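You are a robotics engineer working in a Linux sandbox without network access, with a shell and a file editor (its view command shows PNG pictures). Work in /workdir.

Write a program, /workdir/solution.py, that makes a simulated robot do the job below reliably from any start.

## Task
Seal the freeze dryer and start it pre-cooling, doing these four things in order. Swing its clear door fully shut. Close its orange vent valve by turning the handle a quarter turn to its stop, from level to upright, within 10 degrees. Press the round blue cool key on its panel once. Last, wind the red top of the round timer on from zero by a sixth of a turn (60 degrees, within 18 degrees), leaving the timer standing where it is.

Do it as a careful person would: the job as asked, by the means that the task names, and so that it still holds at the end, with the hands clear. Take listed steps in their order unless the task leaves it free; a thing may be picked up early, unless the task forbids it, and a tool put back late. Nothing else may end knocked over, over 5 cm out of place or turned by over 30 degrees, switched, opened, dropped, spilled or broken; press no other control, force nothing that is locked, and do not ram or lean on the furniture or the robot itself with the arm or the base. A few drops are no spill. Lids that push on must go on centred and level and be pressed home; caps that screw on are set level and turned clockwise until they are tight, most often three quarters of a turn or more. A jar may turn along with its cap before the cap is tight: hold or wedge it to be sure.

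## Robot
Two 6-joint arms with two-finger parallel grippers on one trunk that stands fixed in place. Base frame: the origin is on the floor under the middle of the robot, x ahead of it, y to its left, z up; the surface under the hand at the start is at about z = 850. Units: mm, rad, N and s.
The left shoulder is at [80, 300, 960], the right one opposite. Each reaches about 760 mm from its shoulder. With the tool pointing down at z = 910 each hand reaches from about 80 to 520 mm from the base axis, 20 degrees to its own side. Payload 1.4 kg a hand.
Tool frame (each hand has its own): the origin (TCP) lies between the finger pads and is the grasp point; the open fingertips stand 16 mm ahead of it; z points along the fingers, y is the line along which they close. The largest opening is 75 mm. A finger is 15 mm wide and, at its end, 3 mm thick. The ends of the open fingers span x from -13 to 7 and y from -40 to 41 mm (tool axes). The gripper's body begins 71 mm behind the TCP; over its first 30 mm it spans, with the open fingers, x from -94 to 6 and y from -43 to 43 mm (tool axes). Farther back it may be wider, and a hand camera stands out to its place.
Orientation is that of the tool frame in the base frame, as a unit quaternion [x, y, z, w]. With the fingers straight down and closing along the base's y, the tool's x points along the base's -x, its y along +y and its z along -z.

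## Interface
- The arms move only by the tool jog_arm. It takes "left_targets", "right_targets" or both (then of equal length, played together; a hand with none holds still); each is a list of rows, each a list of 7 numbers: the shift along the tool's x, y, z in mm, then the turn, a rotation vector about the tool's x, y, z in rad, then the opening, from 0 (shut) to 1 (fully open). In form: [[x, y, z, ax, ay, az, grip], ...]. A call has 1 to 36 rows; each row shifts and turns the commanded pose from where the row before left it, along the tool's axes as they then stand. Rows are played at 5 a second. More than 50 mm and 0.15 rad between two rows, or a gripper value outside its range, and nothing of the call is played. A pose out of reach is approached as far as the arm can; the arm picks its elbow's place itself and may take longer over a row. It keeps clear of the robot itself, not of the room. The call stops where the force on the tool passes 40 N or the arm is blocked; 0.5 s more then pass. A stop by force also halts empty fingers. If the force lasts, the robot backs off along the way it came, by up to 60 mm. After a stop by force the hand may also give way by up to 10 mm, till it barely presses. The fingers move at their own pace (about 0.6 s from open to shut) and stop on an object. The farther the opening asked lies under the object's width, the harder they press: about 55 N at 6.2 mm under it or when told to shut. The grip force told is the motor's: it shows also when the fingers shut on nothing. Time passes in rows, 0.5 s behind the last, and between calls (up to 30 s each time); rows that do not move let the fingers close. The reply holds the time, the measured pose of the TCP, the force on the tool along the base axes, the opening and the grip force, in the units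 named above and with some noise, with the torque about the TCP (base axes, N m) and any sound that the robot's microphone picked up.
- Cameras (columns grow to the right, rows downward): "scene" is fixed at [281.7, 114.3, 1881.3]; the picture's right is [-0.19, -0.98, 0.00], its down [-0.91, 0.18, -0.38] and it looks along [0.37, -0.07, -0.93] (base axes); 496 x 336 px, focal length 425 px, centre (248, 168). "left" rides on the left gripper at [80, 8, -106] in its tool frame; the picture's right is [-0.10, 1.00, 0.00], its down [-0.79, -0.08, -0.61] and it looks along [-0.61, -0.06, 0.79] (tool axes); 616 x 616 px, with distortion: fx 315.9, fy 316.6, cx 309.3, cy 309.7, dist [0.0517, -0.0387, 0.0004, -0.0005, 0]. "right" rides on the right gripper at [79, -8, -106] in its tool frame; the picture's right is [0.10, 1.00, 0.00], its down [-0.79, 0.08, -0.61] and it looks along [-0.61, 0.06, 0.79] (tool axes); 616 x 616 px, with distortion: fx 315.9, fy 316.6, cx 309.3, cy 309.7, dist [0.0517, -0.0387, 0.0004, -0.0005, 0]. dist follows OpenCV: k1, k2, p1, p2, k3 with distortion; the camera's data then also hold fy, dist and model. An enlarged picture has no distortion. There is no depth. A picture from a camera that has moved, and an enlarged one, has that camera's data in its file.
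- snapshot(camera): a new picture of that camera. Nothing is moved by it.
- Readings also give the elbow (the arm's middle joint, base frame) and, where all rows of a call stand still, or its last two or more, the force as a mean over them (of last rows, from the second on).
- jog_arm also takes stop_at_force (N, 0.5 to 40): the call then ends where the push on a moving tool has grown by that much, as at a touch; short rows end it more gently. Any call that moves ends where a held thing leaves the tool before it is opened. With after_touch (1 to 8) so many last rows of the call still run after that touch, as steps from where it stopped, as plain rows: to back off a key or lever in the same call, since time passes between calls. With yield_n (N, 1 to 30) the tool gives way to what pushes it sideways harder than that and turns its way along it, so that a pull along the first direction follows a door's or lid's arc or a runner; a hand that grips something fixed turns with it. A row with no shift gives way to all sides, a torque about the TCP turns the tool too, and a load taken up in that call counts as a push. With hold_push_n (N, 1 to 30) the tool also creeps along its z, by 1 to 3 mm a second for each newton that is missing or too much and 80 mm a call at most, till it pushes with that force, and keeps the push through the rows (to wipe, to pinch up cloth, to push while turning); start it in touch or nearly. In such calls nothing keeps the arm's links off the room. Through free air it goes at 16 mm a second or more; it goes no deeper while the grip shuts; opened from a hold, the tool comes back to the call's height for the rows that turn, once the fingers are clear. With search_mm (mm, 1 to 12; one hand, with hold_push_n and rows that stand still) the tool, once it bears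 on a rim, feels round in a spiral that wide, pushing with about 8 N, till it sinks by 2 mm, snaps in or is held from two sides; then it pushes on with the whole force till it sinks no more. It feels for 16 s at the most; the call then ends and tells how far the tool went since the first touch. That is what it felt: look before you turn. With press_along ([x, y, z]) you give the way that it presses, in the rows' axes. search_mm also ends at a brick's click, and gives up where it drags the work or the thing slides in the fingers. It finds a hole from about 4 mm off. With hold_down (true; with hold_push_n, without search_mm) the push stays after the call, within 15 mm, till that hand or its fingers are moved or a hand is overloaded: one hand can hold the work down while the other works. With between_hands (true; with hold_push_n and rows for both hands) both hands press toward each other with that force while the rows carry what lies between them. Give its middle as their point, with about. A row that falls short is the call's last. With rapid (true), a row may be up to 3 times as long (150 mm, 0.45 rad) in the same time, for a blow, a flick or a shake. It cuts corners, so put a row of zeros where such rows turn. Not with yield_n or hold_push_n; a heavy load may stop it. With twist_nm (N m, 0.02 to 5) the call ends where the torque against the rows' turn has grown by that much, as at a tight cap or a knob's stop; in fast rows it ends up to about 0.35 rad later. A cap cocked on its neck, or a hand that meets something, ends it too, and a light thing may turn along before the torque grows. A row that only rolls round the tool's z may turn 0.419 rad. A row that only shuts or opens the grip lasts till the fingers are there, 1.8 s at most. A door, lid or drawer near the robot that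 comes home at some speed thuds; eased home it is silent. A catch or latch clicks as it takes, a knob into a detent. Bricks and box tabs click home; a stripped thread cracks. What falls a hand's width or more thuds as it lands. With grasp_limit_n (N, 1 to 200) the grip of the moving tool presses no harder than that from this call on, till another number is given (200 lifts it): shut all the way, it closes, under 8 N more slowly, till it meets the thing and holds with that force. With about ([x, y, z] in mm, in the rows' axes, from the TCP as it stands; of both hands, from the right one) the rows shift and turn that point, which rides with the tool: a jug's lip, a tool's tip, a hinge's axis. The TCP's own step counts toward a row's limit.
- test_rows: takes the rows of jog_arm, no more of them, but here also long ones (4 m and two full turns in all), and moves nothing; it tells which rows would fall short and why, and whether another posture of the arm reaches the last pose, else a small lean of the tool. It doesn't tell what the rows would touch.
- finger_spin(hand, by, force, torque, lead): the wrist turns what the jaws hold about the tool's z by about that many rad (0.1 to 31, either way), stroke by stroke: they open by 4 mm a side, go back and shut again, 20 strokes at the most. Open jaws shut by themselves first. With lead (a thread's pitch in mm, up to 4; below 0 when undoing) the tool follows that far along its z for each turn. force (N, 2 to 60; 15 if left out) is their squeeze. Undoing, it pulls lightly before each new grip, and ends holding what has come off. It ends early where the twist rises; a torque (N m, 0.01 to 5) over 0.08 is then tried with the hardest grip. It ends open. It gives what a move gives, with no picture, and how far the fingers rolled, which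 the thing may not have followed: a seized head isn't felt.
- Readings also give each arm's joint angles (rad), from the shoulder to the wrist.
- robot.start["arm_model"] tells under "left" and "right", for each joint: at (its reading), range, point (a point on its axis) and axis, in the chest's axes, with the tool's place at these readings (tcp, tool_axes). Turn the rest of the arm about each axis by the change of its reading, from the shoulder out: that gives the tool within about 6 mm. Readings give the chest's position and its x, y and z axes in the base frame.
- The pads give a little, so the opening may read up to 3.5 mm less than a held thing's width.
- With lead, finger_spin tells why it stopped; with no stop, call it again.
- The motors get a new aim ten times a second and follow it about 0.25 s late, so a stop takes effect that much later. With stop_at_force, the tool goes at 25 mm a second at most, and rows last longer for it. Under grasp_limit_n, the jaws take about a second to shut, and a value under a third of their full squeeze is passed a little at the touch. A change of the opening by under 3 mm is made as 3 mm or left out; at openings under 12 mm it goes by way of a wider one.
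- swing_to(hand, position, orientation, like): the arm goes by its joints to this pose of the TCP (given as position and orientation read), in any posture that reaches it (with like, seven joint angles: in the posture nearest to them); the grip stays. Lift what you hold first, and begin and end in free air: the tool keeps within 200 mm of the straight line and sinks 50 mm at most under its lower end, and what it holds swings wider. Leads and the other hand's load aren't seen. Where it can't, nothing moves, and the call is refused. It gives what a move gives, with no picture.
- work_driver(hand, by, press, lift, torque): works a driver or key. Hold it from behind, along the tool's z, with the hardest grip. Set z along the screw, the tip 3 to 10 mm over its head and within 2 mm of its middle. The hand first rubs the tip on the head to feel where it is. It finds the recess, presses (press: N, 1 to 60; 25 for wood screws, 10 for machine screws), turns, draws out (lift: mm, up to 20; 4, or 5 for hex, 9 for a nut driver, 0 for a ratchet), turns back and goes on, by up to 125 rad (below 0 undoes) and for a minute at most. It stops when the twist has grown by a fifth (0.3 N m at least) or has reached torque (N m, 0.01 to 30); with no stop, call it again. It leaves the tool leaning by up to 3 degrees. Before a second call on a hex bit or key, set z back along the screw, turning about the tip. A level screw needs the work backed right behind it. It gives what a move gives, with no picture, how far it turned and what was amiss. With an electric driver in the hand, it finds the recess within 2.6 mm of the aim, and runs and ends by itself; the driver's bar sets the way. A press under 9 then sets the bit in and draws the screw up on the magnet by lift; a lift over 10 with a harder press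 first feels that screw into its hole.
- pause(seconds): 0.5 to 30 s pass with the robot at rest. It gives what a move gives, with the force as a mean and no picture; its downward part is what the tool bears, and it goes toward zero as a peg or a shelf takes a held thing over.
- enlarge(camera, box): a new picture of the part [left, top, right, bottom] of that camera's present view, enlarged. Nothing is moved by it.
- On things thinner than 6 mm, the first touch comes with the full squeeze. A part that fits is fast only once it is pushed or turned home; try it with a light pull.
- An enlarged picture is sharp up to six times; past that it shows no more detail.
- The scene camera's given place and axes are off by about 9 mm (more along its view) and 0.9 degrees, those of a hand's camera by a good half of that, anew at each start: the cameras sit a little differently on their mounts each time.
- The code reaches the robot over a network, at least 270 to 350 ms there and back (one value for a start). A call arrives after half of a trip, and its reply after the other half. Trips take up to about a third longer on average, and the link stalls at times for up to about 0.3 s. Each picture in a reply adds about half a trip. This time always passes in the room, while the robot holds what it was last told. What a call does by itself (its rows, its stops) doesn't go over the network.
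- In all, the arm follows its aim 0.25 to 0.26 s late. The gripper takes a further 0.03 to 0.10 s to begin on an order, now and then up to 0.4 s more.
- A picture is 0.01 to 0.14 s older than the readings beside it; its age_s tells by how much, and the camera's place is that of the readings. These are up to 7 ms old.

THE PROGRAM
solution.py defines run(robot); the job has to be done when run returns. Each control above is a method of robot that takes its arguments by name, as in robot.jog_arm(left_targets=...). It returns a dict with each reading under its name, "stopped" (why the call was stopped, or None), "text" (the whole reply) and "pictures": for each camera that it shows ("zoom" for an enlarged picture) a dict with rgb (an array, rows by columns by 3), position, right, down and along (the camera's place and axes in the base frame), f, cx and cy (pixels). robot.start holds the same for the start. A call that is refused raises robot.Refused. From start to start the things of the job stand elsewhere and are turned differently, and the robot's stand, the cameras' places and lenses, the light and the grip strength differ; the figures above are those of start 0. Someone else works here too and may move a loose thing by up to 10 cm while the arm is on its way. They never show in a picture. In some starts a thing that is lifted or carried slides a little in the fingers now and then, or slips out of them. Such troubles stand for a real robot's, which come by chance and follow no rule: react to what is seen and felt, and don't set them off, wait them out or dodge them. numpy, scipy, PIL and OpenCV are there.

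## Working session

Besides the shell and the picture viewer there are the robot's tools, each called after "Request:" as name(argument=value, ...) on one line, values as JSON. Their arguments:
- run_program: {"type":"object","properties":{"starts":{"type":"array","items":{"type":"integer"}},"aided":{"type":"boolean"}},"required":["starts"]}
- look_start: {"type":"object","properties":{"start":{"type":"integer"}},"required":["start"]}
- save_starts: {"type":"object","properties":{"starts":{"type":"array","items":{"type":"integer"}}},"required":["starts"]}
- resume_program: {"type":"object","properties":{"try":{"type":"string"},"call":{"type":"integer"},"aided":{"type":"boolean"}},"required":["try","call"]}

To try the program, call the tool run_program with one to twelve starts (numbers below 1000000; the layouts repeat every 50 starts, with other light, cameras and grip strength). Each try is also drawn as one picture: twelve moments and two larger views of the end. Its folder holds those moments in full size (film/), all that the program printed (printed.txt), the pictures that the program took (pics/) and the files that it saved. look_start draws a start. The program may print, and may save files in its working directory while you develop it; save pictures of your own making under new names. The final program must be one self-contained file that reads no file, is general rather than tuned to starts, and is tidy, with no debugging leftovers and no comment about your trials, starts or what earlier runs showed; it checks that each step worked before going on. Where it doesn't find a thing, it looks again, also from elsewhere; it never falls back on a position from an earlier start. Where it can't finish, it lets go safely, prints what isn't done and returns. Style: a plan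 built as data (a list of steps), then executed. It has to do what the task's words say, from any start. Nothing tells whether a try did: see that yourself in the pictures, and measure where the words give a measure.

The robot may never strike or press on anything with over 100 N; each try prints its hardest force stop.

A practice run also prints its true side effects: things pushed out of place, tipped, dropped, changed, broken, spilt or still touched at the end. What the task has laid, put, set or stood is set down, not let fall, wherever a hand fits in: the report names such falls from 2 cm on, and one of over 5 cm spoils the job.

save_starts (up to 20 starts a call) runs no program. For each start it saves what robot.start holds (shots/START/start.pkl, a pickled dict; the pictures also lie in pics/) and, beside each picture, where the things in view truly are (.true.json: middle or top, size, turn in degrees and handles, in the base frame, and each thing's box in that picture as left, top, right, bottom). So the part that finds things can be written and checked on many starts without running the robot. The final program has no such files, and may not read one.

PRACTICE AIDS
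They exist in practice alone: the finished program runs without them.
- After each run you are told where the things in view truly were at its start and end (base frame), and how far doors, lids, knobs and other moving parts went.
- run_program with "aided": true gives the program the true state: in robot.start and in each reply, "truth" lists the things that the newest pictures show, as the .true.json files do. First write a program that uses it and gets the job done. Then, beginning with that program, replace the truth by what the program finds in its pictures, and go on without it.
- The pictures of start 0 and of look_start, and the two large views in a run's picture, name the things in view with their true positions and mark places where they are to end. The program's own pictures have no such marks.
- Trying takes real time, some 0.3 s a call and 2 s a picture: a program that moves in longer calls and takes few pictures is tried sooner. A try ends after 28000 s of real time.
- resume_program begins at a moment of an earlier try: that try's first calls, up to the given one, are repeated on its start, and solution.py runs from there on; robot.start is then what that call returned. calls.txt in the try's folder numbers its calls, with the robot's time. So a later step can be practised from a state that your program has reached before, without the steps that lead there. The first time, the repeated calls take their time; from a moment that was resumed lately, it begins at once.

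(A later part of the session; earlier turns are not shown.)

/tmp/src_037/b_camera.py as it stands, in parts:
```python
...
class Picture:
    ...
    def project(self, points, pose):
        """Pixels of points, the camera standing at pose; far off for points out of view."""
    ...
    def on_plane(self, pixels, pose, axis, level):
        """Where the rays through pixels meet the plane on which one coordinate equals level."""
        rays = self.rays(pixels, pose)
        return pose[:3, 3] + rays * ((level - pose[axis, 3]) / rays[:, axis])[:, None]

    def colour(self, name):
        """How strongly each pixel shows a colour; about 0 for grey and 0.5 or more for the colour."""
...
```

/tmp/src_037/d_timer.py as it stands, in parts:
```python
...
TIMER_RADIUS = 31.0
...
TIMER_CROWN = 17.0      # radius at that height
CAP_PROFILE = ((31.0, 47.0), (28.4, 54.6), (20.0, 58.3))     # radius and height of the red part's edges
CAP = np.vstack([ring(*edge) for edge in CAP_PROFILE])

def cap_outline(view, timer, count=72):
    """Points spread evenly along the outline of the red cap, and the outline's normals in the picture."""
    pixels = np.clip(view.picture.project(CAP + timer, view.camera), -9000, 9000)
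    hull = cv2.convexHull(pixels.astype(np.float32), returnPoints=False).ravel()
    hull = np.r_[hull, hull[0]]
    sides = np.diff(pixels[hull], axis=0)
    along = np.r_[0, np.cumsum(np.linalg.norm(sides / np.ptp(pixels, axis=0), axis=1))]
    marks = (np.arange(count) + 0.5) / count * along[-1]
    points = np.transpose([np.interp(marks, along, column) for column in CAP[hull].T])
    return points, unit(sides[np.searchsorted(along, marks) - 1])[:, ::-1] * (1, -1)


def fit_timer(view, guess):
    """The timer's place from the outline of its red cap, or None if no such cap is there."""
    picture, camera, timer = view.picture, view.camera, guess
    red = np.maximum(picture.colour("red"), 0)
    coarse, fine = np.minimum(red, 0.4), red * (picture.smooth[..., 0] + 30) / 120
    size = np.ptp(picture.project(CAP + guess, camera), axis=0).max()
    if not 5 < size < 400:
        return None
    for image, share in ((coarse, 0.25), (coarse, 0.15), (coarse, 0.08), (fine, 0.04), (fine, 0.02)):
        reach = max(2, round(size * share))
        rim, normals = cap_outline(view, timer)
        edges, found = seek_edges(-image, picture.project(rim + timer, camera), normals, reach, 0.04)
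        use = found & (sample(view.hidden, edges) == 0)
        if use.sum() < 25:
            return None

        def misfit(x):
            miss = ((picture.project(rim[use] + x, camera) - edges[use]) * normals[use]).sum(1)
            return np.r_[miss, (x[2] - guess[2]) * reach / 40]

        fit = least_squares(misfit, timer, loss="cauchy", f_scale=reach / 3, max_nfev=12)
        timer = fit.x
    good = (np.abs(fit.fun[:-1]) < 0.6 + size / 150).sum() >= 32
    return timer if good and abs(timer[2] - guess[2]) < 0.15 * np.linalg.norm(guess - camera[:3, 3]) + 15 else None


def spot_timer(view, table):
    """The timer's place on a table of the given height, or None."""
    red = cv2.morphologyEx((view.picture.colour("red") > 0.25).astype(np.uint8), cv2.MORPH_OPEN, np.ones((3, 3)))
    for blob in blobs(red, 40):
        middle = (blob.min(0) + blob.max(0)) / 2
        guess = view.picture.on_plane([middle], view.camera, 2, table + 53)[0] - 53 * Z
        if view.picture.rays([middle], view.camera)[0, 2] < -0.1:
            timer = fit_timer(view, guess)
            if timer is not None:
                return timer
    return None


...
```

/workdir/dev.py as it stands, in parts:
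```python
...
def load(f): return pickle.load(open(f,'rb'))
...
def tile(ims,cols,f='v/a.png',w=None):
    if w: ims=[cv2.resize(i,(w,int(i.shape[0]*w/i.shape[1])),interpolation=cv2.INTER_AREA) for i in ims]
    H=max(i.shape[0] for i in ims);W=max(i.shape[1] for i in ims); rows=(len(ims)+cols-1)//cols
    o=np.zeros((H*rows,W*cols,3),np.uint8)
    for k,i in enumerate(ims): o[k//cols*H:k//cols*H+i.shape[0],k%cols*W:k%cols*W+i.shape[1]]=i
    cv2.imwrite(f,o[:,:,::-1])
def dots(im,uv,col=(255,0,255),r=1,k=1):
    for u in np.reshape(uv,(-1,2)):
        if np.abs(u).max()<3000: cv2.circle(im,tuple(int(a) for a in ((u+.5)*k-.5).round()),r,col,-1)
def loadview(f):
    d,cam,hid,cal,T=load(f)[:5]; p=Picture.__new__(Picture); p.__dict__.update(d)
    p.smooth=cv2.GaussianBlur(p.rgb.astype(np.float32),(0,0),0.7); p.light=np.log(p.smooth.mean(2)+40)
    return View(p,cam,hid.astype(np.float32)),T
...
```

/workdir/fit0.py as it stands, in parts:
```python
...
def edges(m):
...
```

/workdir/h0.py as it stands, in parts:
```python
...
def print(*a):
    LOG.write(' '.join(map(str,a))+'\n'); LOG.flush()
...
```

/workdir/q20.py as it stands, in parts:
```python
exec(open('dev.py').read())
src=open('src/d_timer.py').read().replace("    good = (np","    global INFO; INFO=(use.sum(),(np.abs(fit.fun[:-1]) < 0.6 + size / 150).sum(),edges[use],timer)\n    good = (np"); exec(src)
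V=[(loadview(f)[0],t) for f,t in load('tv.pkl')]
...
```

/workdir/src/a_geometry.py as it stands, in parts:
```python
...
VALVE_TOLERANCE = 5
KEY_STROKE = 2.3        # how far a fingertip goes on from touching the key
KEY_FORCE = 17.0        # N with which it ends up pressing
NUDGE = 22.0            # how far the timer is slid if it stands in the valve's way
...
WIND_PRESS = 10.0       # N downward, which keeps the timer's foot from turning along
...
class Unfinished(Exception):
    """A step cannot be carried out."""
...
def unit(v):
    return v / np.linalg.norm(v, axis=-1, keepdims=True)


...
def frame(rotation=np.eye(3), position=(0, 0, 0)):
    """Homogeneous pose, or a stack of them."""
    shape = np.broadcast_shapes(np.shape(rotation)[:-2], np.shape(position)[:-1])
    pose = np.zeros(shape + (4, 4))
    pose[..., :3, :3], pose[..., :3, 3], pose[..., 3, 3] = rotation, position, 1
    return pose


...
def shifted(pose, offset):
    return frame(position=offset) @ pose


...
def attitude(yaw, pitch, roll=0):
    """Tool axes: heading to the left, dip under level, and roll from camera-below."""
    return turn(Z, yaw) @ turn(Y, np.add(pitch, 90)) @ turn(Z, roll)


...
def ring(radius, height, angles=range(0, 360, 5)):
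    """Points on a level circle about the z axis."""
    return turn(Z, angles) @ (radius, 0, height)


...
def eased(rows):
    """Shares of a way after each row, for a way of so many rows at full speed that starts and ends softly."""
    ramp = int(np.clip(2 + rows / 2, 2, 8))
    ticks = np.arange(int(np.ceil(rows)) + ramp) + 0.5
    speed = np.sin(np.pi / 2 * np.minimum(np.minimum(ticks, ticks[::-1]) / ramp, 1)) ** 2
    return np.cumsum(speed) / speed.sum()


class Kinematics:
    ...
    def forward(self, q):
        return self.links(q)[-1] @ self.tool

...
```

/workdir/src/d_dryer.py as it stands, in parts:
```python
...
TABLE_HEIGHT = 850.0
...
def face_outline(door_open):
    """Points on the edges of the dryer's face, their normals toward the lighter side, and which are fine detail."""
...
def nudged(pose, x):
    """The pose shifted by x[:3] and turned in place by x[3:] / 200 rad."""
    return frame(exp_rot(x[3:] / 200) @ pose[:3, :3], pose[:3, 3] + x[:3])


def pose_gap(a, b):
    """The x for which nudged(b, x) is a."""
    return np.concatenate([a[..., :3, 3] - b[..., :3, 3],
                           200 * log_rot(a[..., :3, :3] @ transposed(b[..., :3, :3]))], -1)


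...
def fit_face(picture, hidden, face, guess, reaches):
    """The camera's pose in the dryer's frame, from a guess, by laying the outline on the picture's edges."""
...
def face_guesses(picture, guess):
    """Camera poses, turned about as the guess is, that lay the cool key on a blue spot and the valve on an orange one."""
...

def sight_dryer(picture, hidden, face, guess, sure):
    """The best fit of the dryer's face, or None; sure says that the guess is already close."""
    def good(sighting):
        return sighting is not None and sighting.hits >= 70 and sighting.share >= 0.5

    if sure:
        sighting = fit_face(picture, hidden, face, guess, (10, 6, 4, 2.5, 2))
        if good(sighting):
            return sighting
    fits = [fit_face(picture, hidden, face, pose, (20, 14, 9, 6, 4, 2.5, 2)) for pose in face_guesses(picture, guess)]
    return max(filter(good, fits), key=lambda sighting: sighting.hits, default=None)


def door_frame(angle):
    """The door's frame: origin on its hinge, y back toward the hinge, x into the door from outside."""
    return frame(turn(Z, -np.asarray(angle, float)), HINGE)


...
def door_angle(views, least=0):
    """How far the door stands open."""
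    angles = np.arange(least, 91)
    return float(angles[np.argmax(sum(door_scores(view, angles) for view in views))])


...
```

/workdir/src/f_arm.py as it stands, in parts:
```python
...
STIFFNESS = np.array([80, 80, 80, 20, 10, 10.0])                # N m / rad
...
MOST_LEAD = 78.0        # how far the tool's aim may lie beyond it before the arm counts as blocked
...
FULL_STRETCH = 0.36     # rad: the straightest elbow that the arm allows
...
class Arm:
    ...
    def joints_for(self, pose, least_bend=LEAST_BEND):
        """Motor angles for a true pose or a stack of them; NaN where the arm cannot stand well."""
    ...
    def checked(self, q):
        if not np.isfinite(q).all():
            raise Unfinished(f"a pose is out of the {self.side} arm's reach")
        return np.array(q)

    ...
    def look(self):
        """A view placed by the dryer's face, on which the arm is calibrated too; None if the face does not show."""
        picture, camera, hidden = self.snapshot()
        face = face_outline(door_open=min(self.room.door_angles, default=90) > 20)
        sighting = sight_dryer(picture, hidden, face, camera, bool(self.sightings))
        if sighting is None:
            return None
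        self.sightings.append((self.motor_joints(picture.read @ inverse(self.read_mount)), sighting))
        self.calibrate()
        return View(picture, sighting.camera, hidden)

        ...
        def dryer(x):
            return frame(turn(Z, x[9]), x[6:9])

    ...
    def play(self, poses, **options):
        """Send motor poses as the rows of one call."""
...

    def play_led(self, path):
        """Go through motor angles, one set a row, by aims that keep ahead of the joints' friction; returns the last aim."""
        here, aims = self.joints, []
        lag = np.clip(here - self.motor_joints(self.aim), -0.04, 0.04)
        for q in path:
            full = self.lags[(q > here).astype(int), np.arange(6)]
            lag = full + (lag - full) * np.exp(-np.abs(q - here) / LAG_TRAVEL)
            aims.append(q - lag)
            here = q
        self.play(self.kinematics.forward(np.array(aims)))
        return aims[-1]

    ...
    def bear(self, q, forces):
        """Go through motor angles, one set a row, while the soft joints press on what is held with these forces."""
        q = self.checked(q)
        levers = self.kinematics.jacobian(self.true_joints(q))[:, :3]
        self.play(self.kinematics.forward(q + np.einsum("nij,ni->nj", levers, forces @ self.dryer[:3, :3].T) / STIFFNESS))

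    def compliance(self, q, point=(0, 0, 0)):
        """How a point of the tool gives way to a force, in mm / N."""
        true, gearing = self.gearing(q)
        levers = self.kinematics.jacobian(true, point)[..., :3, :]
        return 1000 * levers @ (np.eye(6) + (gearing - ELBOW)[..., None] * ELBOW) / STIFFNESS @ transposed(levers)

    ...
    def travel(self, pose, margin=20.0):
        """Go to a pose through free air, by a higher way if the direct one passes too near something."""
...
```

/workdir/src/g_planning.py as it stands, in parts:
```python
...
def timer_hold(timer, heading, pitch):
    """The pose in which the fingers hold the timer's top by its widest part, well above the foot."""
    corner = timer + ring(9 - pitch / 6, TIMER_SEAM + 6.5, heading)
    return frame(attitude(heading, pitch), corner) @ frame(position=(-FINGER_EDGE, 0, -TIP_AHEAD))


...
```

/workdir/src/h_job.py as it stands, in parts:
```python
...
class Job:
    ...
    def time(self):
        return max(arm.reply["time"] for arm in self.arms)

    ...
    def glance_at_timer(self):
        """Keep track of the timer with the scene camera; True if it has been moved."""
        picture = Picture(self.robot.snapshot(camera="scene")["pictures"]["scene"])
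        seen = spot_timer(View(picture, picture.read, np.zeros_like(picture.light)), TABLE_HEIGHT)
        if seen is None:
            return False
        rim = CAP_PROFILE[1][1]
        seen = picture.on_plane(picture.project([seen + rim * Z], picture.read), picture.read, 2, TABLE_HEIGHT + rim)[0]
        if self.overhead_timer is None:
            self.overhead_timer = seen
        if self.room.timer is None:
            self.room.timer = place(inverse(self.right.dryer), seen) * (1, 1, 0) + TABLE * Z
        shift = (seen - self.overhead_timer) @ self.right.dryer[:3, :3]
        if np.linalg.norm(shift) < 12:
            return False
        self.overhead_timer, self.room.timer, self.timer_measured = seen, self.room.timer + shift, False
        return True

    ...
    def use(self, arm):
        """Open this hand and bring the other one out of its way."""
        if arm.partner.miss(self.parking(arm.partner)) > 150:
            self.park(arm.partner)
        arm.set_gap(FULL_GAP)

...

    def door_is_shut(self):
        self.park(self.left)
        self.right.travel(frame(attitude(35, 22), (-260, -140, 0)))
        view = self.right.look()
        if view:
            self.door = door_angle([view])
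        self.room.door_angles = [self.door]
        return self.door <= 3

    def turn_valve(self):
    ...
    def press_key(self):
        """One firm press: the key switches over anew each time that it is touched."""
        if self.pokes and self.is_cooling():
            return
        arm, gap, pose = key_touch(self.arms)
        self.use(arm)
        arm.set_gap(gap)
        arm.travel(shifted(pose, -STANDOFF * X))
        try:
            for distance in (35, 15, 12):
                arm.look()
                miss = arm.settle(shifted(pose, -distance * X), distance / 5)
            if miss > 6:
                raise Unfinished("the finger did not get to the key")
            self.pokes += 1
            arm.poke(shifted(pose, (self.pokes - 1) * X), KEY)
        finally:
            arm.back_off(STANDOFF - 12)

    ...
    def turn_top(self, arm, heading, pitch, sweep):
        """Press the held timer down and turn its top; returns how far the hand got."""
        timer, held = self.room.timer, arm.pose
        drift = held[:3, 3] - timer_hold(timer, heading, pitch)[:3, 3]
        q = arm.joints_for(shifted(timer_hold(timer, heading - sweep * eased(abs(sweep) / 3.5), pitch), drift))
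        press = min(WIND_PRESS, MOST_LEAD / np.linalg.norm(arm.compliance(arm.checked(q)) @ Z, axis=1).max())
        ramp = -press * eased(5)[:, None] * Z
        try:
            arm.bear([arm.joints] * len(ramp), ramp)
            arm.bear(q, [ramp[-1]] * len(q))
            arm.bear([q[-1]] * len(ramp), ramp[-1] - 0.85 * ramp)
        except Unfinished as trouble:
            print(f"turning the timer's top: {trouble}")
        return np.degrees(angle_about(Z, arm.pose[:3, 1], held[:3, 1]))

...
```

```bash
cd /workdir && python3 - <<'E'
p='src/d_dryer.py'; s=open(p).read()
old=s[s.index("def sight_dryer"):s.index("def door_frame")]
new='''def sight_dryer(picture, hidden, face, guess):
    """The best fit of the dryer's face, or None."""
    guesses = face_guesses(picture, guess) + [shifted(guess, (0, y, z)) for y, z in product((0, -16, 16), repeat=2)]
    fits = [fit_face(picture, hidden, face, guess, (10, 6, 4, 2.5, 2))]
    fits += [fit_face(picture, hidden, face, pose, (20, 14, 9, 6, 4, 2.5, 2)) for pose in guesses]
    return max((fit for fit in fits if fit and fit.hits >= 70 and fit.share >= 0.5), key=lambda fit: fit.hits, default=None)


'''
s=s.replace(old,new); open(p,'w').write(s)
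p='src/f_arm.py'; s=open(p).read()
s=s.replace("sight_dryer(picture, hidden, face, camera, bool(self.sightings))","sight_dryer(picture, hidden, face, camera)")
open(p,'w').write(s)
E
cat > q31.py <<'E'
exec(open('dev.py').read())
from multiprocessing import Pool
def one(f):
    rec=load(f)
    v,T=loadview(f); rng=np.random.default_rng(abs(hash(f))%1000); face=face_outline(f[-6:-4] in('01','02'))
    if not rec[3]:
        if 'start78' not in f or f[-6:-4]>'07': return None
        s=sight_dryer(v.picture,v.hidden,face,v.camera); print(f,s and (s.hits,s.share,pose_gap(s.camera,v.camera))); return None
    g=nudged(v.camera,np.r_[rng.normal(0,1,3)*(10,14,10),rng.normal(0,1,3)*6])
    t=time.time(); s=sight_dryer(v.picture,v.hidden,face,g)
    return f,'none' if s is None else 'ok' if np.abs(pose_gap(s.camera,v.camera)).max()<4 else 'WRONG',s and (s.hits,pose_gap(s.camera,v.camera)),time.time()-t
if __name__=='__main__':
    import collections
    fs=sorted(glob.glob('runs/04[234]_*/v*.pkl')+glob.glob('runs/037_*/v*.pkl'))
    R=[r for r in Pool(os.cpu_count()).map(one,fs) if r]
    print(collections.Counter(r[1] for r in R),np.mean([r[3] for r in R]))
    for r in R:
        if r[1]!='ok': print(r)
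E
OMP_NUM_THREADS=1 timeout 550 python3 q31.py
```

```text
runs/044_start78/v05.pkl (150, np.float64(0.7772020725388601), array([-15.86, -18.14,   0.12,  -7.47,   0.65,  -1.03]))
runs/044_start78/v06.pkl (141, np.float64(0.7580645161290323), array([-16.34, -22.77,   0.4 ,  -7.61,   0.6 ,  -2.89]))
runs/044_start78/v07.pkl (123, np.float64(0.7068965517241379), array([-16.21, -23.91,   0.18,  -7.52,   0.32,  -3.2 ]))
Counter({'ok': 290, 'none': 7, 'WRONG': 3}) 0.9223568669954936
('runs/037_start20/v09.pkl', 'none', None, 0.9200000762939453)
('runs/037_start24/v10.pkl', 'none', None, 0.9550740718841553)
('runs/037_start28/v17.pkl', 'none', None, 0.966951847076416)
('runs/042_start1/v03.pkl', 'WRONG', (157, array([-0.01, -1.13, -5.32, -1.18, -1.4 ,  0.24])), 0.9704642295837402)
('runs/042_start1/v12.pkl', 'none', None, 0.8726906776428223)
('runs/042_start12/v10.pkl', 'WRONG', (92, array([-6.53, -4.53, -3.39,  0.01, -4.24,  8.06])), 0.5150711536407471)
('runs/042_start17/v11.pkl', 'none', None, 0.980926513671875)
('runs/042_start3/v10.pkl', 'none', None, 0.8553256988525391)
('runs/042_start3/v11.pkl', 'none', None, 0.5982558727264404)
('runs/044_start70/v02.pkl', 'WRONG', (200, array([-16.56,  -8.88,  -5.56,  -1.09,  -1.16,   5.12])), 1.118980884552002)
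```

```bash
cd /workdir && python3 - <<'E'
exec(open('dev.py').read())
ims=[]
for f in ['v12','v13','v14','v15','v16','v21']:
    v,T=loadview('runs/037_start21/'+f+'.pkl'); im=v.picture.rgb.copy()
    im[v.hidden>0]=im[v.hidden>0]*0.7+np.array([0,0,70])
    dots(im,v.picture.project(CAP+[-54.4,-14.1,-210.5],v.camera),(0,255,0),0); ims.append(im)
tile(ims,3)
E
sed -n 50,100p runs/037_start21/log.txt | cut -c1-170
```

```text
  198 spot_timer [725.1  23.6 797.1] 
  198 winding_stroke (2.6 left 24 -3.5 21.7) 
  209 travel r [-388.9 -338.1   23.1] F [ 2.1 -0.   2.5] gap 75.0 bend 2.27  err [-0.9 -0.   3.1 -1.4 -2.1  0.4]
  220 travel l [-133.2   -5.9 -126. ] F [-5.   4.1  0.2] gap 75.0 bend 1.31  err [ 0.1 -0.7 -0.8 -0.1  0.4  0.1]
  220 spot_timer None 
  220 spot_timer None 
  234 back_off l [-135.8   -9.8 -129.2] F [ 5.4 -3.2 -1.2] gap 75.0 bend 1.31 
  234 spot_timer [727.4  23.  791.6] 
  238 travel l [-147.7   27.3  -40.7] F [ 1.2 -1.3 -0.9] gap 75.0 bend 0.79  err [-0.9  1.6  1.9 -0.  -0.5  0.5]
  238 spot_timer [ -54.1  -14.4 -210.4] 
  238 winding_stroke (4.9 left 24 -6.4 16.2) 
  245 travel l [-128.    -6.6 -125.6] F [0.6 0.8 2.1] gap 75.0 bend 1.30  err [ 1.1 -0.6  0.8  0.2 -0.3 -0.1]
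  245 spot_timer None 
  245 spot_timer None 
  258 back_off l [-136.2   -7.  -127.5] F [ 6.4 -3.4 -0.4] gap 75.0 bend 1.34 
  258 spot_timer [733.1  21.6 774.6] 
  263 travel l [-148.1   26.2  -48.5] F [-5.1  1.6 -1.9] gap 75.0 bend 0.80  err [-0.8  0.5 -6.2  0.8  2.4  0.2]
  263 spot_timer [ -54.4  -14.1 -210.7] 
  263 winding_stroke (5.0 left 24 -6.4 16.2) 
  270 travel l [-130.4   -6.9 -119.4] F [ 2.  -0.4  0.8] gap 75.0 bend 1.32  err [-1.  -1.2  7.3 -1.1 -2.5 -0.5]
  270 spot_timer None 
  270 spot_timer None 
  283 back_off l [-134.6   -5.4 -123.2] F [ 5.4 -3.   0. ] gap 75.0 bend 1.34 
  283 spot_timer [732.8  21.9 774.8] 
  287 travel l [-147.2   27.5  -49.5] F [-4.1  1.3 -2.2] gap 75.0 bend 0.80  err [ 0.1  0.4 -6.5  1.1  2.   0. ]
  287 spot_timer [ -54.7  -14.1 -210.4] 
  287 winding_stroke (5.2 left 24 -6.4 16.2) 
  294 travel l [-129.9   -6.5 -116.9] F [ 1.9 -1.3  0.6] gap 75.0 bend 1.32  err [-0.2 -0.8  9.6 -1.1 -2.6 -0.5]
  294 spot_timer None 
  294 spot_timer None 
  307 back_off l [-138.1   -7.  -121.7] F [ 5.1 -3.5  0.3] gap 75.0 bend 1.35 
  307 spot_timer [730.5  22.2 782.5] 
  312 travel l [-148.9   26.7  -49.9] F [-3.   1.  -2.3] gap 75.0 bend 0.80  err [-0.4  0.5 -7.   1.8  2.8  0.3]
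  312 spot_timer [ -54.6  -14.  -210.2] 
  312 winding_stroke (5.1 left 24 -6.4 16.2) 
  318 travel l [-130.2   -5.2 -117.7] F [-0.6  1.7  1. ] gap 75.0 bend 1.32  err [-0.6  0.4  8.5 -1.3 -2.2 -0.2]
  318 spot_timer None 
  318 spot_timer None 
  336 settle l [ -63.3  -11.2 -154.2] F [-5.2  2.7 -0.5] gap 75.0 bend 0.81  err [ 0.2  0.4  1.4 -0.1  0.1 -0.6]
  338 grip l [ -63.4  -11.1 -154.6] F [-3.3  1.6  1.9] gap 60.8 bend 0.81 
  338 index_mark None 
  340 bear l [ -63.2  -11.5 -157. ] F [ 1.9 -1.9  7.6] gap 60.8 bend 0.83 
  343 bear l [ -58.6  -10.3 -157.1] F [ 4.5 -2.5  6.7] gap 60.8 bend 0.93 
  346 bear l [ -58.1  -10.3 -154. ] F [12.7 -5.5 -0.1] gap 60.8 bend 0.93 
  352 back_off l [ -96.7    5.2 -146.8] F [ 6.8 -3.4 -0.3] gap 75.0 bend 1.25 
  352 spot_timer None 
  357 back_off l [-126.6   17.8 -133.3] F [ 6.  -2.7 -2.1] gap 75.0 bend 1.47 
  357 spot_timer [734.5  22.3 784.2] 
  362 travel l [-147.1   28.1  -47.9] F [-2.   0.5 -0.9] gap 75.0 bend 0.80  err [ 0.1 -0.7 -4.5  0.6  2.1  0.6]
  362 spot_timer [ -48.2  -14.9 -211. ] 
  362 winding_stroke (1.4 left 24 -4.5 19.7) 
```

View /workdir/v/a.png

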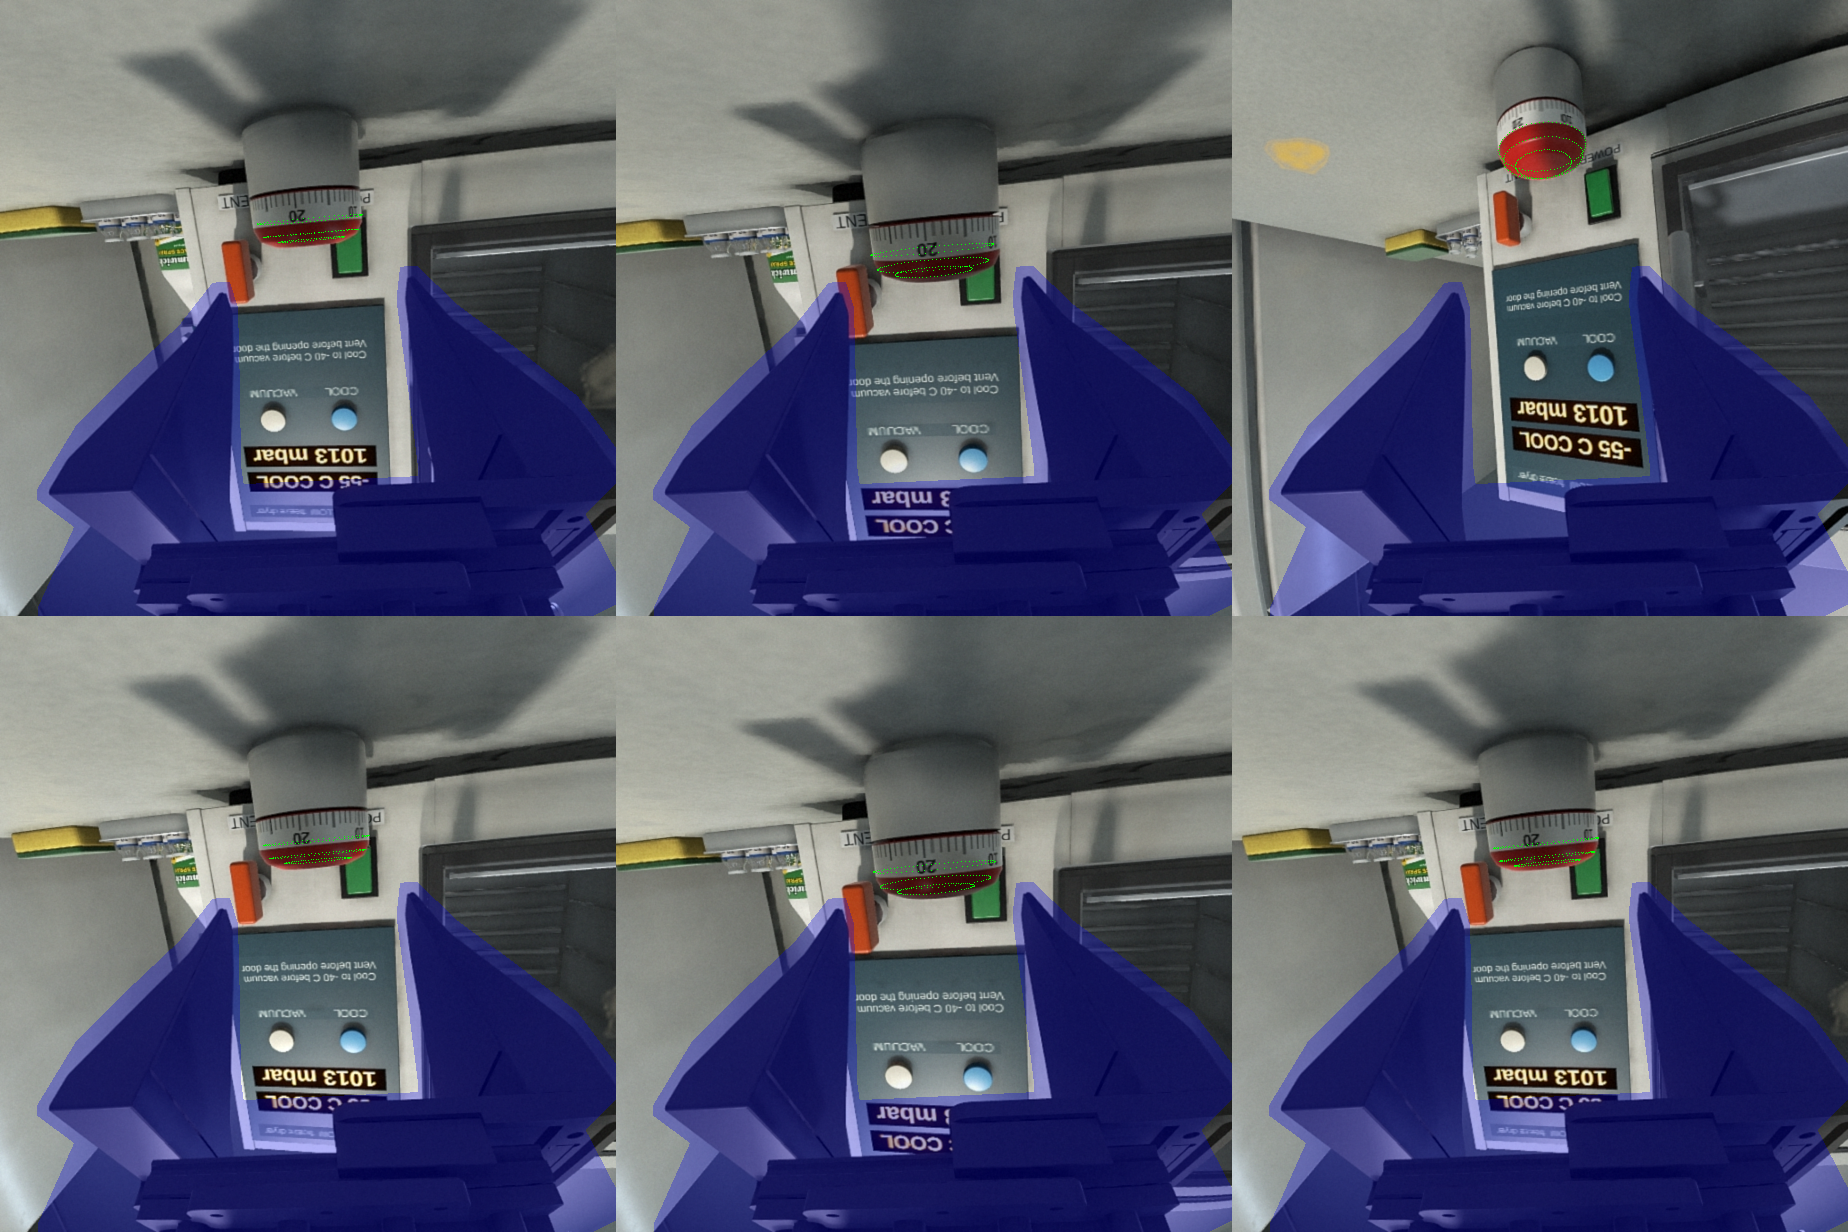

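```bash
cd /workdir && python3 - <<'E'
exec(open('dev.py').read())
for c in load('runs/037_start21/calls.pkl'):
    if 209<c['t']<300 and c['side']=='left':
        print('%5.1f'%c['t'],c['kind'][0],len(c['aims']),'q',c['q'].round(2),'q-aim',((c['q']-c['aims'][-1])*1000).round(0),'q-goal',((c['q']-c['goal'])*1000).round(0) if 'goal' in c else '',(c['lags'][:,1:4]*1000).round(0).ravel())
ims=[]
for f in ['v12','v13','v16']:
    v,T=loadview('runs/037_start21/'+f+'.pkl'); t=np.array([-54.4,-14.1,-212.5])
    d=unit((t-v.camera[:3,3])*(1,1,0)); s=np.cross(Z,d)
    a,h=np.meshgrid(np.arange(-40,40,.125),np.arange(70,20,-.125))
    px=v.picture.project(t+a[...,None]*s+h[...,None]*Z,v.camera).astype(np.float32)
    im=cv2.remap(v.picture.rgb,px[...,0],px[...,1],cv2.INTER_CUBIC)
    for hh in (47,54.6,58.3,62): im[int((70-hh)*8),::4]=(0,255,255)
    for aa in (-31,-28.4,-20,20,28.4,31): im[::4,int((aa+40)*8)]=(0,255,255)
    ims.append(im); print(v.camera[:3,3]-t)
tile(ims,3)
E
```

```text
214.6 p 24 q [ 0.18  0.09  1.8   0.15  1.61 -0.  ] q-aim [ -2. -11.  17.   1.  -3.  -5.] q-goal  [  9.  11.  12. -15.  -6. -11.]
220.2 f 24 q [ 0.57  0.78  1.31 -0.01  2.03  0.2 ] q-aim [ -3. -11.   6.  16.  -4.  -2.] q-goal [ 1.  4. -5.  4.  1.  2.] [  9.  11.  12. -15.  -6. -11.]
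221.7 f 3 q [ 0.57  0.78  1.31 -0.03  2.02  0.19] q-aim [-2.  4.  1.  1. -7.  0.] q-goal [ -0.   1.   2. -15.  -3.   1.] [  9.   8.  14. -13.  -6. -11.]
227.9 f 15 q [0.55 0.94 1.09 0.04 2.02 0.18] q-aim [  6. -18.  24. -25.  10.   4.] q-goal [  1.  -5.  16. -15.   6.   1.] [  9.   8.  14. -13.  -6. -11.]
233.9 f 13 q [ 0.58  0.79  1.31 -0.02  2.04  0.2 ] q-aim [-4. 20. -4.  3. -5. -5.] q-goal [ -2.  11.   2. -11.  -1.  -4.] [  9.  11.  14. -15.  -6. -14.]
238.5 f 16 q [ 0.43  0.78  0.79  0.73  1.57 -0.03] q-aim [  6.   7.  25. -18.  10.   4.] q-goal [ -1. -11.  13.  -5.   2.   0.] [ 12.  11.  11. -15.  -5. -14.]
245.2 f 16 q [ 0.56  0.79  1.3  -0.03  1.97  0.16] q-aim [ -4. -10. -15.  15.  -4.  -5.] q-goal [ 0.  4. -9.  4.  0. -2.] [ 12.  14.  11. -15.  -5. -16.]
246.7 f 3 q [ 0.56  0.79  1.32 -0.05  1.97  0.16] q-aim [-3.  9. -5.  1. -5. -7.] q-goal [  1.   2.   5. -14.  -1.  -2.] [ 12.  14.  13. -15.  -8. -16.]
252.3 f 12 q [0.54 0.92 1.11 0.03 1.96 0.16] q-aim [  7. -12.  11.  -8.  12.   8.] q-goal [ 2.  3. -4.  8.  6. 10.] [ 12.  14.  13. -15.  -8. -16.]
258.2 f 13 q [ 0.57  0.77  1.34 -0.03  1.98  0.17] q-aim [-6. 20. -7.  6. -9. -5.] q-goal [-3.  8.  2. -7. -7. -5.] [ 12.  13.  13. -14.  -8. -13.]
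263.0 f 16 q [ 0.43  0.79  0.8   0.73  1.57 -0.03] q-aim [  6. -10.  23. -15.   9.   6.] q-goal [-0.  4. 11. -2. -0.  2.] [ 15.  13.  10. -14.  -7. -13.]
269.8 f 16 q [ 0.56  0.77  1.32 -0.04  1.97  0.16] q-aim [-3. -4.  0.  3. -3. -7.] q-goal [  3. -15.   8.  -7.   1.  -2.] [ 15.  16.  10. -12.  -7. -14.]
271.3 f 3 q [ 0.56  0.78  1.32 -0.04  1.97  0.16] q-aim [ -0. -19.  18.  -8.   0.  -3.] q-goal [ 1. -7.  6. -3.  3.  4.] [ 15.  16.   7. -12.  -4. -14.]
276.9 f 12 q [0.53 0.92 1.12 0.02 1.95 0.16] q-aim [  5. -15.  12.  -9.  10.   8.] q-goal [-1.  0. -4.  5.  2.  6.] [ 15.  16.   7. -15.  -4. -14.]
282.7 f 13 q [ 0.56  0.76  1.34 -0.04  1.97  0.16] q-aim [ -5.  22. -11.   5.  -6.  -8.] q-goal [-1.  7. -6. -2. -4. -8.] [ 15.  14.   7. -15.  -4. -11.]
287.3 f 16 q [ 0.43  0.79  0.8   0.73  1.57 -0.03] q-aim [  6.  -8.  21. -14.   9.   4.] q-goal [-1.  7.  7. -3.  0. -1.] [ 18.  14.   6. -15.  -7. -11.]
294.2 f 16 q [ 0.56  0.76  1.32 -0.04  1.97  0.16] q-aim [-3. -2. -7.  8. -4. -6.] q-goal [  1. -16.   0.   1.  -0.  -2.] [ 18.  17.   6. -12.  -7. -13.]
295.6 f 3 q [ 0.56  0.78  1.33 -0.05  1.98  0.16] q-aim [  1. -12.   2.  -4.   4.  -8.] q-goal [  3.  -0.   9. -11.   8.  -2.] [ 18.  17.   7. -12.  -7. -13.]
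[-195.68   19.87   55.58]
[-164.29   13.67   40.85]
[-164.22   20.67   41.59]
```

View /workdir/v/a.png

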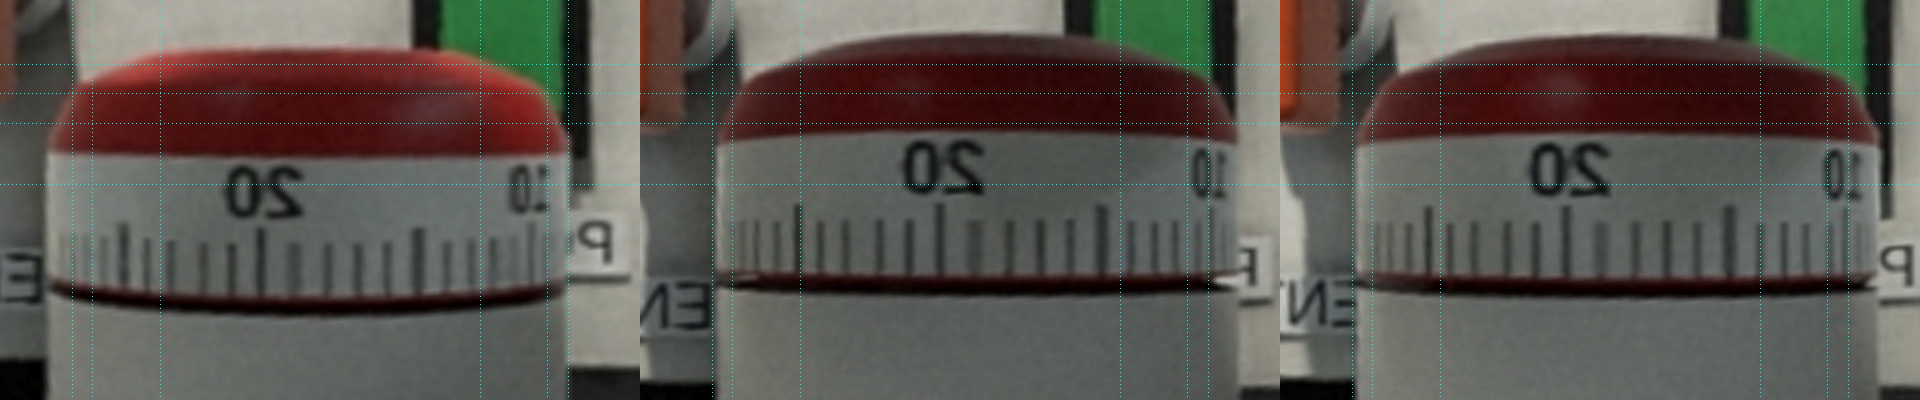

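```bash
cd /workdir && cat q19.py q20.py; python3 - <<'E'
exec(open('dev.py').read())
src=open('src/d_timer.py').read(); src=src[src.index('def fit_timer'):src.index('def spot_timer')]
src=src.replace("        timer = fit.x\n","        timer = fit.x; print('   ',reach,use.sum(),timer,(np.abs(fit.fun[:-1]) < 0.6 + size / 150).sum())\n")
exec(src)
for f in ['v12','v13','v15','v16','v19']:
    v,T=loadview('runs/037_start21/'+f+'.pkl'); print(f); print(fit_timer(v,np.array([-54.4,-14.1,-210.5])))
E
```

```text
exec(open('dev.py').read())
src=open('src/d_timer.py').read().replace("    good = (np","    global INFO; INFO=(use.sum(),(np.abs(fit.fun[:-1]) < 0.6 + size / 150).sum(),edges[use],timer)\n    good = (np"); exec(src)
rows=[]; ims=[]
for f,t in load('tv.pkl'):
    v,_=loadview(f); d=t+50*Z-v.camera[:3,3]; el=-np.degrees(np.arcsin(unit(d)[2])); u=unit(d); INFO=None
    g=fit_timer(v,t+(3,-3,0)); rows.append((INFO[1] if INFO else 0,INFO[0] if INFO else 0,el,np.nan if g is None else (g-t)@u,f,INFO,t))
rows.sort(key=lambda r:r[0])
for r in rows[:8]:
    print(r[:5]); v,_=loadview(r[4]); m=v.picture.project(r[6]+45*Z,v.camera).astype(int); k=2
    im=cv2.resize(v.picture.rgb[m[1]-70:m[1]+70,m[0]-100:m[0]+100],None,fx=k,fy=k)
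    if r[5]: dots(im,v.picture.project(cap_outline(v,r[5][3])[0]+r[5][3],v.camera)-(m-(100,70)),(0,255,255),k=k); dots(im,r[5][2]-(m-(100,70)),(255,255,0),k=k)
    ims.append(im)
tile(ims,4)
for n in range(20):
    j=fakejob(n); P=Picture(j.robot.start['pictures']['scene']); s=spot_timer(View(P,P.read,np.zeros_like(P.light)),850); print(n,None if s is None else (s-place(j.right.dryer,j.room.timer)).round(),end='; ')
exec(open('dev.py').read())
src=open('src/d_timer.py').read().replace("    good = (np","    global INFO; INFO=(use.sum(),(np.abs(fit.fun[:-1]) < 0.6 + size / 150).sum(),edges[use],timer)\n    good = (np"); exec(src)
V=[(loadview(f)[0],t) for f,t in load('tv.pkl')]
for prof in (((31,47),(28.4,54.6),(17,61)),((31,47),(28.4,54.6),(20,58.3)),((31,47),(28.4,54),(22,57.3)),((31,47),(28,53.5),(17,58)),((31,47.3),(28.8,53),(23,56.5),(12,58))):
    CAP=np.vstack([ring(*e) for e in prof]); rows=[]
    for v,t in V:
        d=t+50*Z-v.camera[:3,3]; el=-np.degrees(np.arcsin(unit(d)[2])); u=unit(d); INFO=None
        g=fit_timer(v,t+(3,-3,0)); rows.append((el,INFO[1] if INFO else 0,np.nan if g is None else (g-t)@u))
    A=np.array(rows); print(prof)
    for lo,hi in ((-9,8),(8,22),(22,90)):
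        B=A[(A[:,0]>lo)&(A[:,0]<=hi),1:]; print('   inl mean %.0f min %.0f  err %.1f sd %.1f max %.1f nan %d'%(B[:,0].mean(),B[:,0].min(),np.nanmean(B[:,1]),np.nanstd(B[:,1]),np.nanmax(abs(B[:,1])),np.isnan(B[:,1]).sum()))
v12
    26 67 [ -59.33  -14.95 -208.19] 57
    16 72 [ -58.18  -15.34 -208.16] 64
    8 71 [ -57.7   -15.46 -208.14] 66
    4 68 [ -57.22  -15.71 -208.16] 65
    2 60 [ -56.17  -15.95 -208.16] 59
[ -56.17  -15.95 -208.16]
v13
    31 64 [ -42.95  -12.64 -205.56] 6
    18 70 [ -44.01  -13.05 -205.87] 9
    10 67 [ -40.36  -14.24 -205.51] 11
    5 56 [ -33.62  -15.86 -204.87] 24
    2 25 [ -43.27  -14.03 -206.9 ] 21
None
v15
    27 65 [ -59.92  -14.9  -207.98] 56
    16 72 [ -58.63  -15.22 -207.92] 67
    9 72 [ -58.14  -15.35 -207.9 ] 66
    4 66 [ -57.57  -15.59 -207.87] 62
    2 61 [ -57.02  -15.8  -207.88] 59
[ -57.02  -15.8  -207.88]
v16
    31 64 [ -44.7   -13.08 -206.22] 7
    18 72 [ -45.28  -13.63 -206.16] 7
    10 69 [ -44.61  -14.18 -206.44] 12
    5 53 [ -37.68  -16.91 -205.11] 18
    2 29 [ -39.09  -16.81 -205.73] 22
None
v19
    31 64 [ -44.16  -13.03 -206.29] 8
    19 72 [ -43.8   -13.65 -206.22] 8
    10 70 [ -44.84  -13.75 -206.48] 10
    5 64 [ -47.2   -13.91 -207.26] 26
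    2 27 [ -49.56  -13.76 -208.01] 24
None
```

```bash
cd /workdir && python3 - <<'E'
def sub(p,old,new):
    s=open(p).read(); assert s.count(old)==1,(p,old,s.count(old)); open(p,'w').write(s.replace(old,new))
sub('src/d_timer.py','''    points = np.transpose([np.interp(marks, along, column) for column in CAP[hull].T])
''','''    points = np.transpose([np.interp(marks, along, column) for column in CAP[hull].T])
    if view.camera[2, 3] < timer[2] + CAP_RIM:       # from below, the rim's near side shows in place of its far side
        sight = unit((points + timer - view.camera[:3, 3]) * (1, 1, 0)) * (points[:, 2:] < CAP_RIM + 0.1)
        points -= 2 * sight * (points * sight).sum(1, keepdims=True)
''')
sub('src/d_timer.py','''CAP_PROFILE = ((31.0, 47.0), (28.4, 54.6), (20.0, 58.3))     # radius and height of the red part's edges
CAP = np.vstack([ring(*edge) for edge in CAP_PROFILE])''','''CAP_RIM = 47.0          # where the red part begins
CAP_SHOULDER = 54.6     # where it slopes in
CAP = np.vstack([ring(TIMER_RADIUS, CAP_RIM), ring(28.4, CAP_SHOULDER), ring(20.0, 58.8)])''')
sub('src/h_job.py','''        rim = CAP_PROFILE[1][1]
        seen = picture.on_plane(picture.project([seen + rim * Z], picture.read), picture.read, 2, TABLE_HEIGHT + rim)[0]
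''','''        pixel = picture.project(seen + CAP_SHOULDER * Z, picture.read)
        seen = picture.on_plane([pixel], picture.read, 2, TABLE_HEIGHT + CAP_SHOULDER)[0]
''')
sub('src/f_arm.py','''    def play_led(self, path):
        """Go through motor angles, one set a row, by aims that keep ahead of the joints' friction; returns the last aim."""''','''    def play_led(self, path, strain=0.0):
        """Go through motor angles, one set a row, by aims that keep ahead of the joints' friction; returns the last aim."""''')
sub('src/f_arm.py','self.play(self.kinematics.forward(np.array(aims)))','self.play(self.kinematics.forward(np.array(aims) + strain))')
sub('src/f_arm.py','''        self.play(self.kinematics.forward(q + np.einsum("nij,ni->nj", levers, forces @ self.dryer[:3, :3].T) / STIFFNESS))''','''        self.play_led(q, np.einsum("nij,ni->nj", levers, forces @ self.dryer[:3, :3].T) / STIFFNESS)''')
s=open('src/h_job.py').read()
old=s[s.index("        q = arm.joints_for(shifted(timer_hold(timer, heading - sweep"):s.index("        except Unfinished as trouble:\n            print(f\"turning")]
sub('src/h_job.py',old,'''        shares = np.pad(eased(abs(sweep) / 3.5), 4, "edge")
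        q = arm.checked(arm.joints_for(shifted(timer_hold(timer, heading - sweep * shares, pitch), drift), FULL_STRETCH))
        press = min(WIND_PRESS, MOST_LEAD / np.linalg.norm(arm.compliance(q) @ Z, axis=1).max())
        presses = press * np.interp(np.arange(len(q)), (0, 4, len(q) - 5, len(q) - 1), (0.15, 1, 1, 0.15))
        try:
            arm.bear(q, -np.outer(presses, Z))
''')
sub('src/a_geometry.py','KEY_STROKE = 2.3 ','KEY_STROKE = 1.5 ')
sub('src/a_geometry.py','KEY_FORCE = 17.0 ','KEY_FORCE = 20.0 ')
sub('src/h_job.py','''            for distance in (35, 15, 12):
                arm.look()
                miss''','''            known = len(arm.sightings)
            for distance in (35, 15, 12):
                arm.look()
                if distance < 35 and len(arm.sightings) == known:
                    raise Unfinished("the key does not show")
                miss''')
s=open('src/h_job.py').read()
old=s[s.index("    def door_is_shut"):s.index("        self.room.door_angles = [self.door]\n")]
sub('src/h_job.py',old,'''    def door_is_shut(self):
        views = []
        for arm, position, yaw in ((self.left, (-220, 110, 10), -25), (self.right, (-260, -140, 0), 35)):
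            self.use(arm)
            arm.travel(frame(attitude(yaw, 22), position))
            views += filter(None, [arm.look()])
        if views:
            self.door = door_angle(views)
''')
E
python3 - <<'E'
exec(open('/workdir/dev.py').read())
for f in ['v12','v13','v15','v16','v19','v22','v25','v26']:
    v,T=loadview('/workdir/runs/037_start21/'+f+'.pkl'); print(f,fit_timer(v,np.array([-54.4,-14.1,-210.5])))
E
cd /workdir; python3 - <<'E'
exec(open('dev.py').read())
V=[(loadview(f)[0],t) for f,t in load('tv.pkl')]; rows=[]
for v,t in V:
    d=t+50*Z-v.camera[:3,3]; el=-np.degrees(np.arcsin(unit(d)[2])); u=unit(d)
    g=fit_timer(v,t+(3,-3,0)); rows.append((el,np.nan if g is None else (g-t)@u))
A=np.array(rows)
for lo,hi in ((-9,8),(8,22),(22,90)):
    B=A[(A[:,0]>lo)&(A[:,0]<=hi),1]; print(len(B),'err %.1f sd %.1f max %.1f nan %d'%(np.nanmean(B),np.nanstd(B),np.nanmax(abs(B)),np.isnan(B).sum()))
E
```

```text
v12 [ -55.38  -16.11 -208.3 ]
v13 [ -46.92  -14.39 -207.59]
v15 [ -54.67  -16.35 -207.98]
v16 [ -46.9   -15.03 -207.66]
v19 [ -48.42  -14.49 -207.93]
v22 [ -49.99  -13.9  -208.07]
v25 [ -47.    -12.97 -207.76]
v26 [ -45.02  -18.17 -205.85]
17 err 1.9 sd 1.2 max 3.4 nan 0
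14 err 2.0 sd 1.2 max 3.8 nan 0
54 err 0.6 sd 1.7 max 4.3 nan 0
```

```bash
cd /workdir && cat > q32.py <<'E'
exec(open('dev.py').read())
src=open('src/d_timer.py').read().replace("    good = (np","    global INFO; INFO=(use.sum(),(np.abs(fit.fun[:-1]) < 0.6 + size / 150).sum(),edges[use],timer)\n    good = (np"); exec(src)
ims=[]
for f in ['v12','v13']:
    v,T=loadview('runs/037_start21/'+f+'.pkl'); t=fit_timer(v,np.array([-54.4,-14.1,-210.5])); k=5
    m=v.picture.project(t+52*Z,v.camera).astype(int); o=m-(85,35)
    red=np.maximum(v.picture.colour('red'),0); fine=red*(v.picture.smooth[...,0]+30)/120
    for src_ in (v.picture.rgb,np.dstack([np.clip(red*400,0,255).astype(np.uint8)]*3),np.dstack([np.clip(fine*400,0,255).astype(np.uint8)]*3)):
        im=cv2.resize(src_[o[1]:o[1]+70,o[0]:o[0]+170],None,fx=k,fy=k,interpolation=cv2.INTER_CUBIC)
        dots(im,v.picture.project(cap_outline(v,t)[0]+t,v.camera)-o,(0,255,255),2,k=k); dots(im,INFO[2]-o,(255,255,0),2,k=k); ims.append(im)
tile([ims[i] for i in (0,3,1,4,2,5)],2)
E
python3 q32.py
```

```text
(no output)
```

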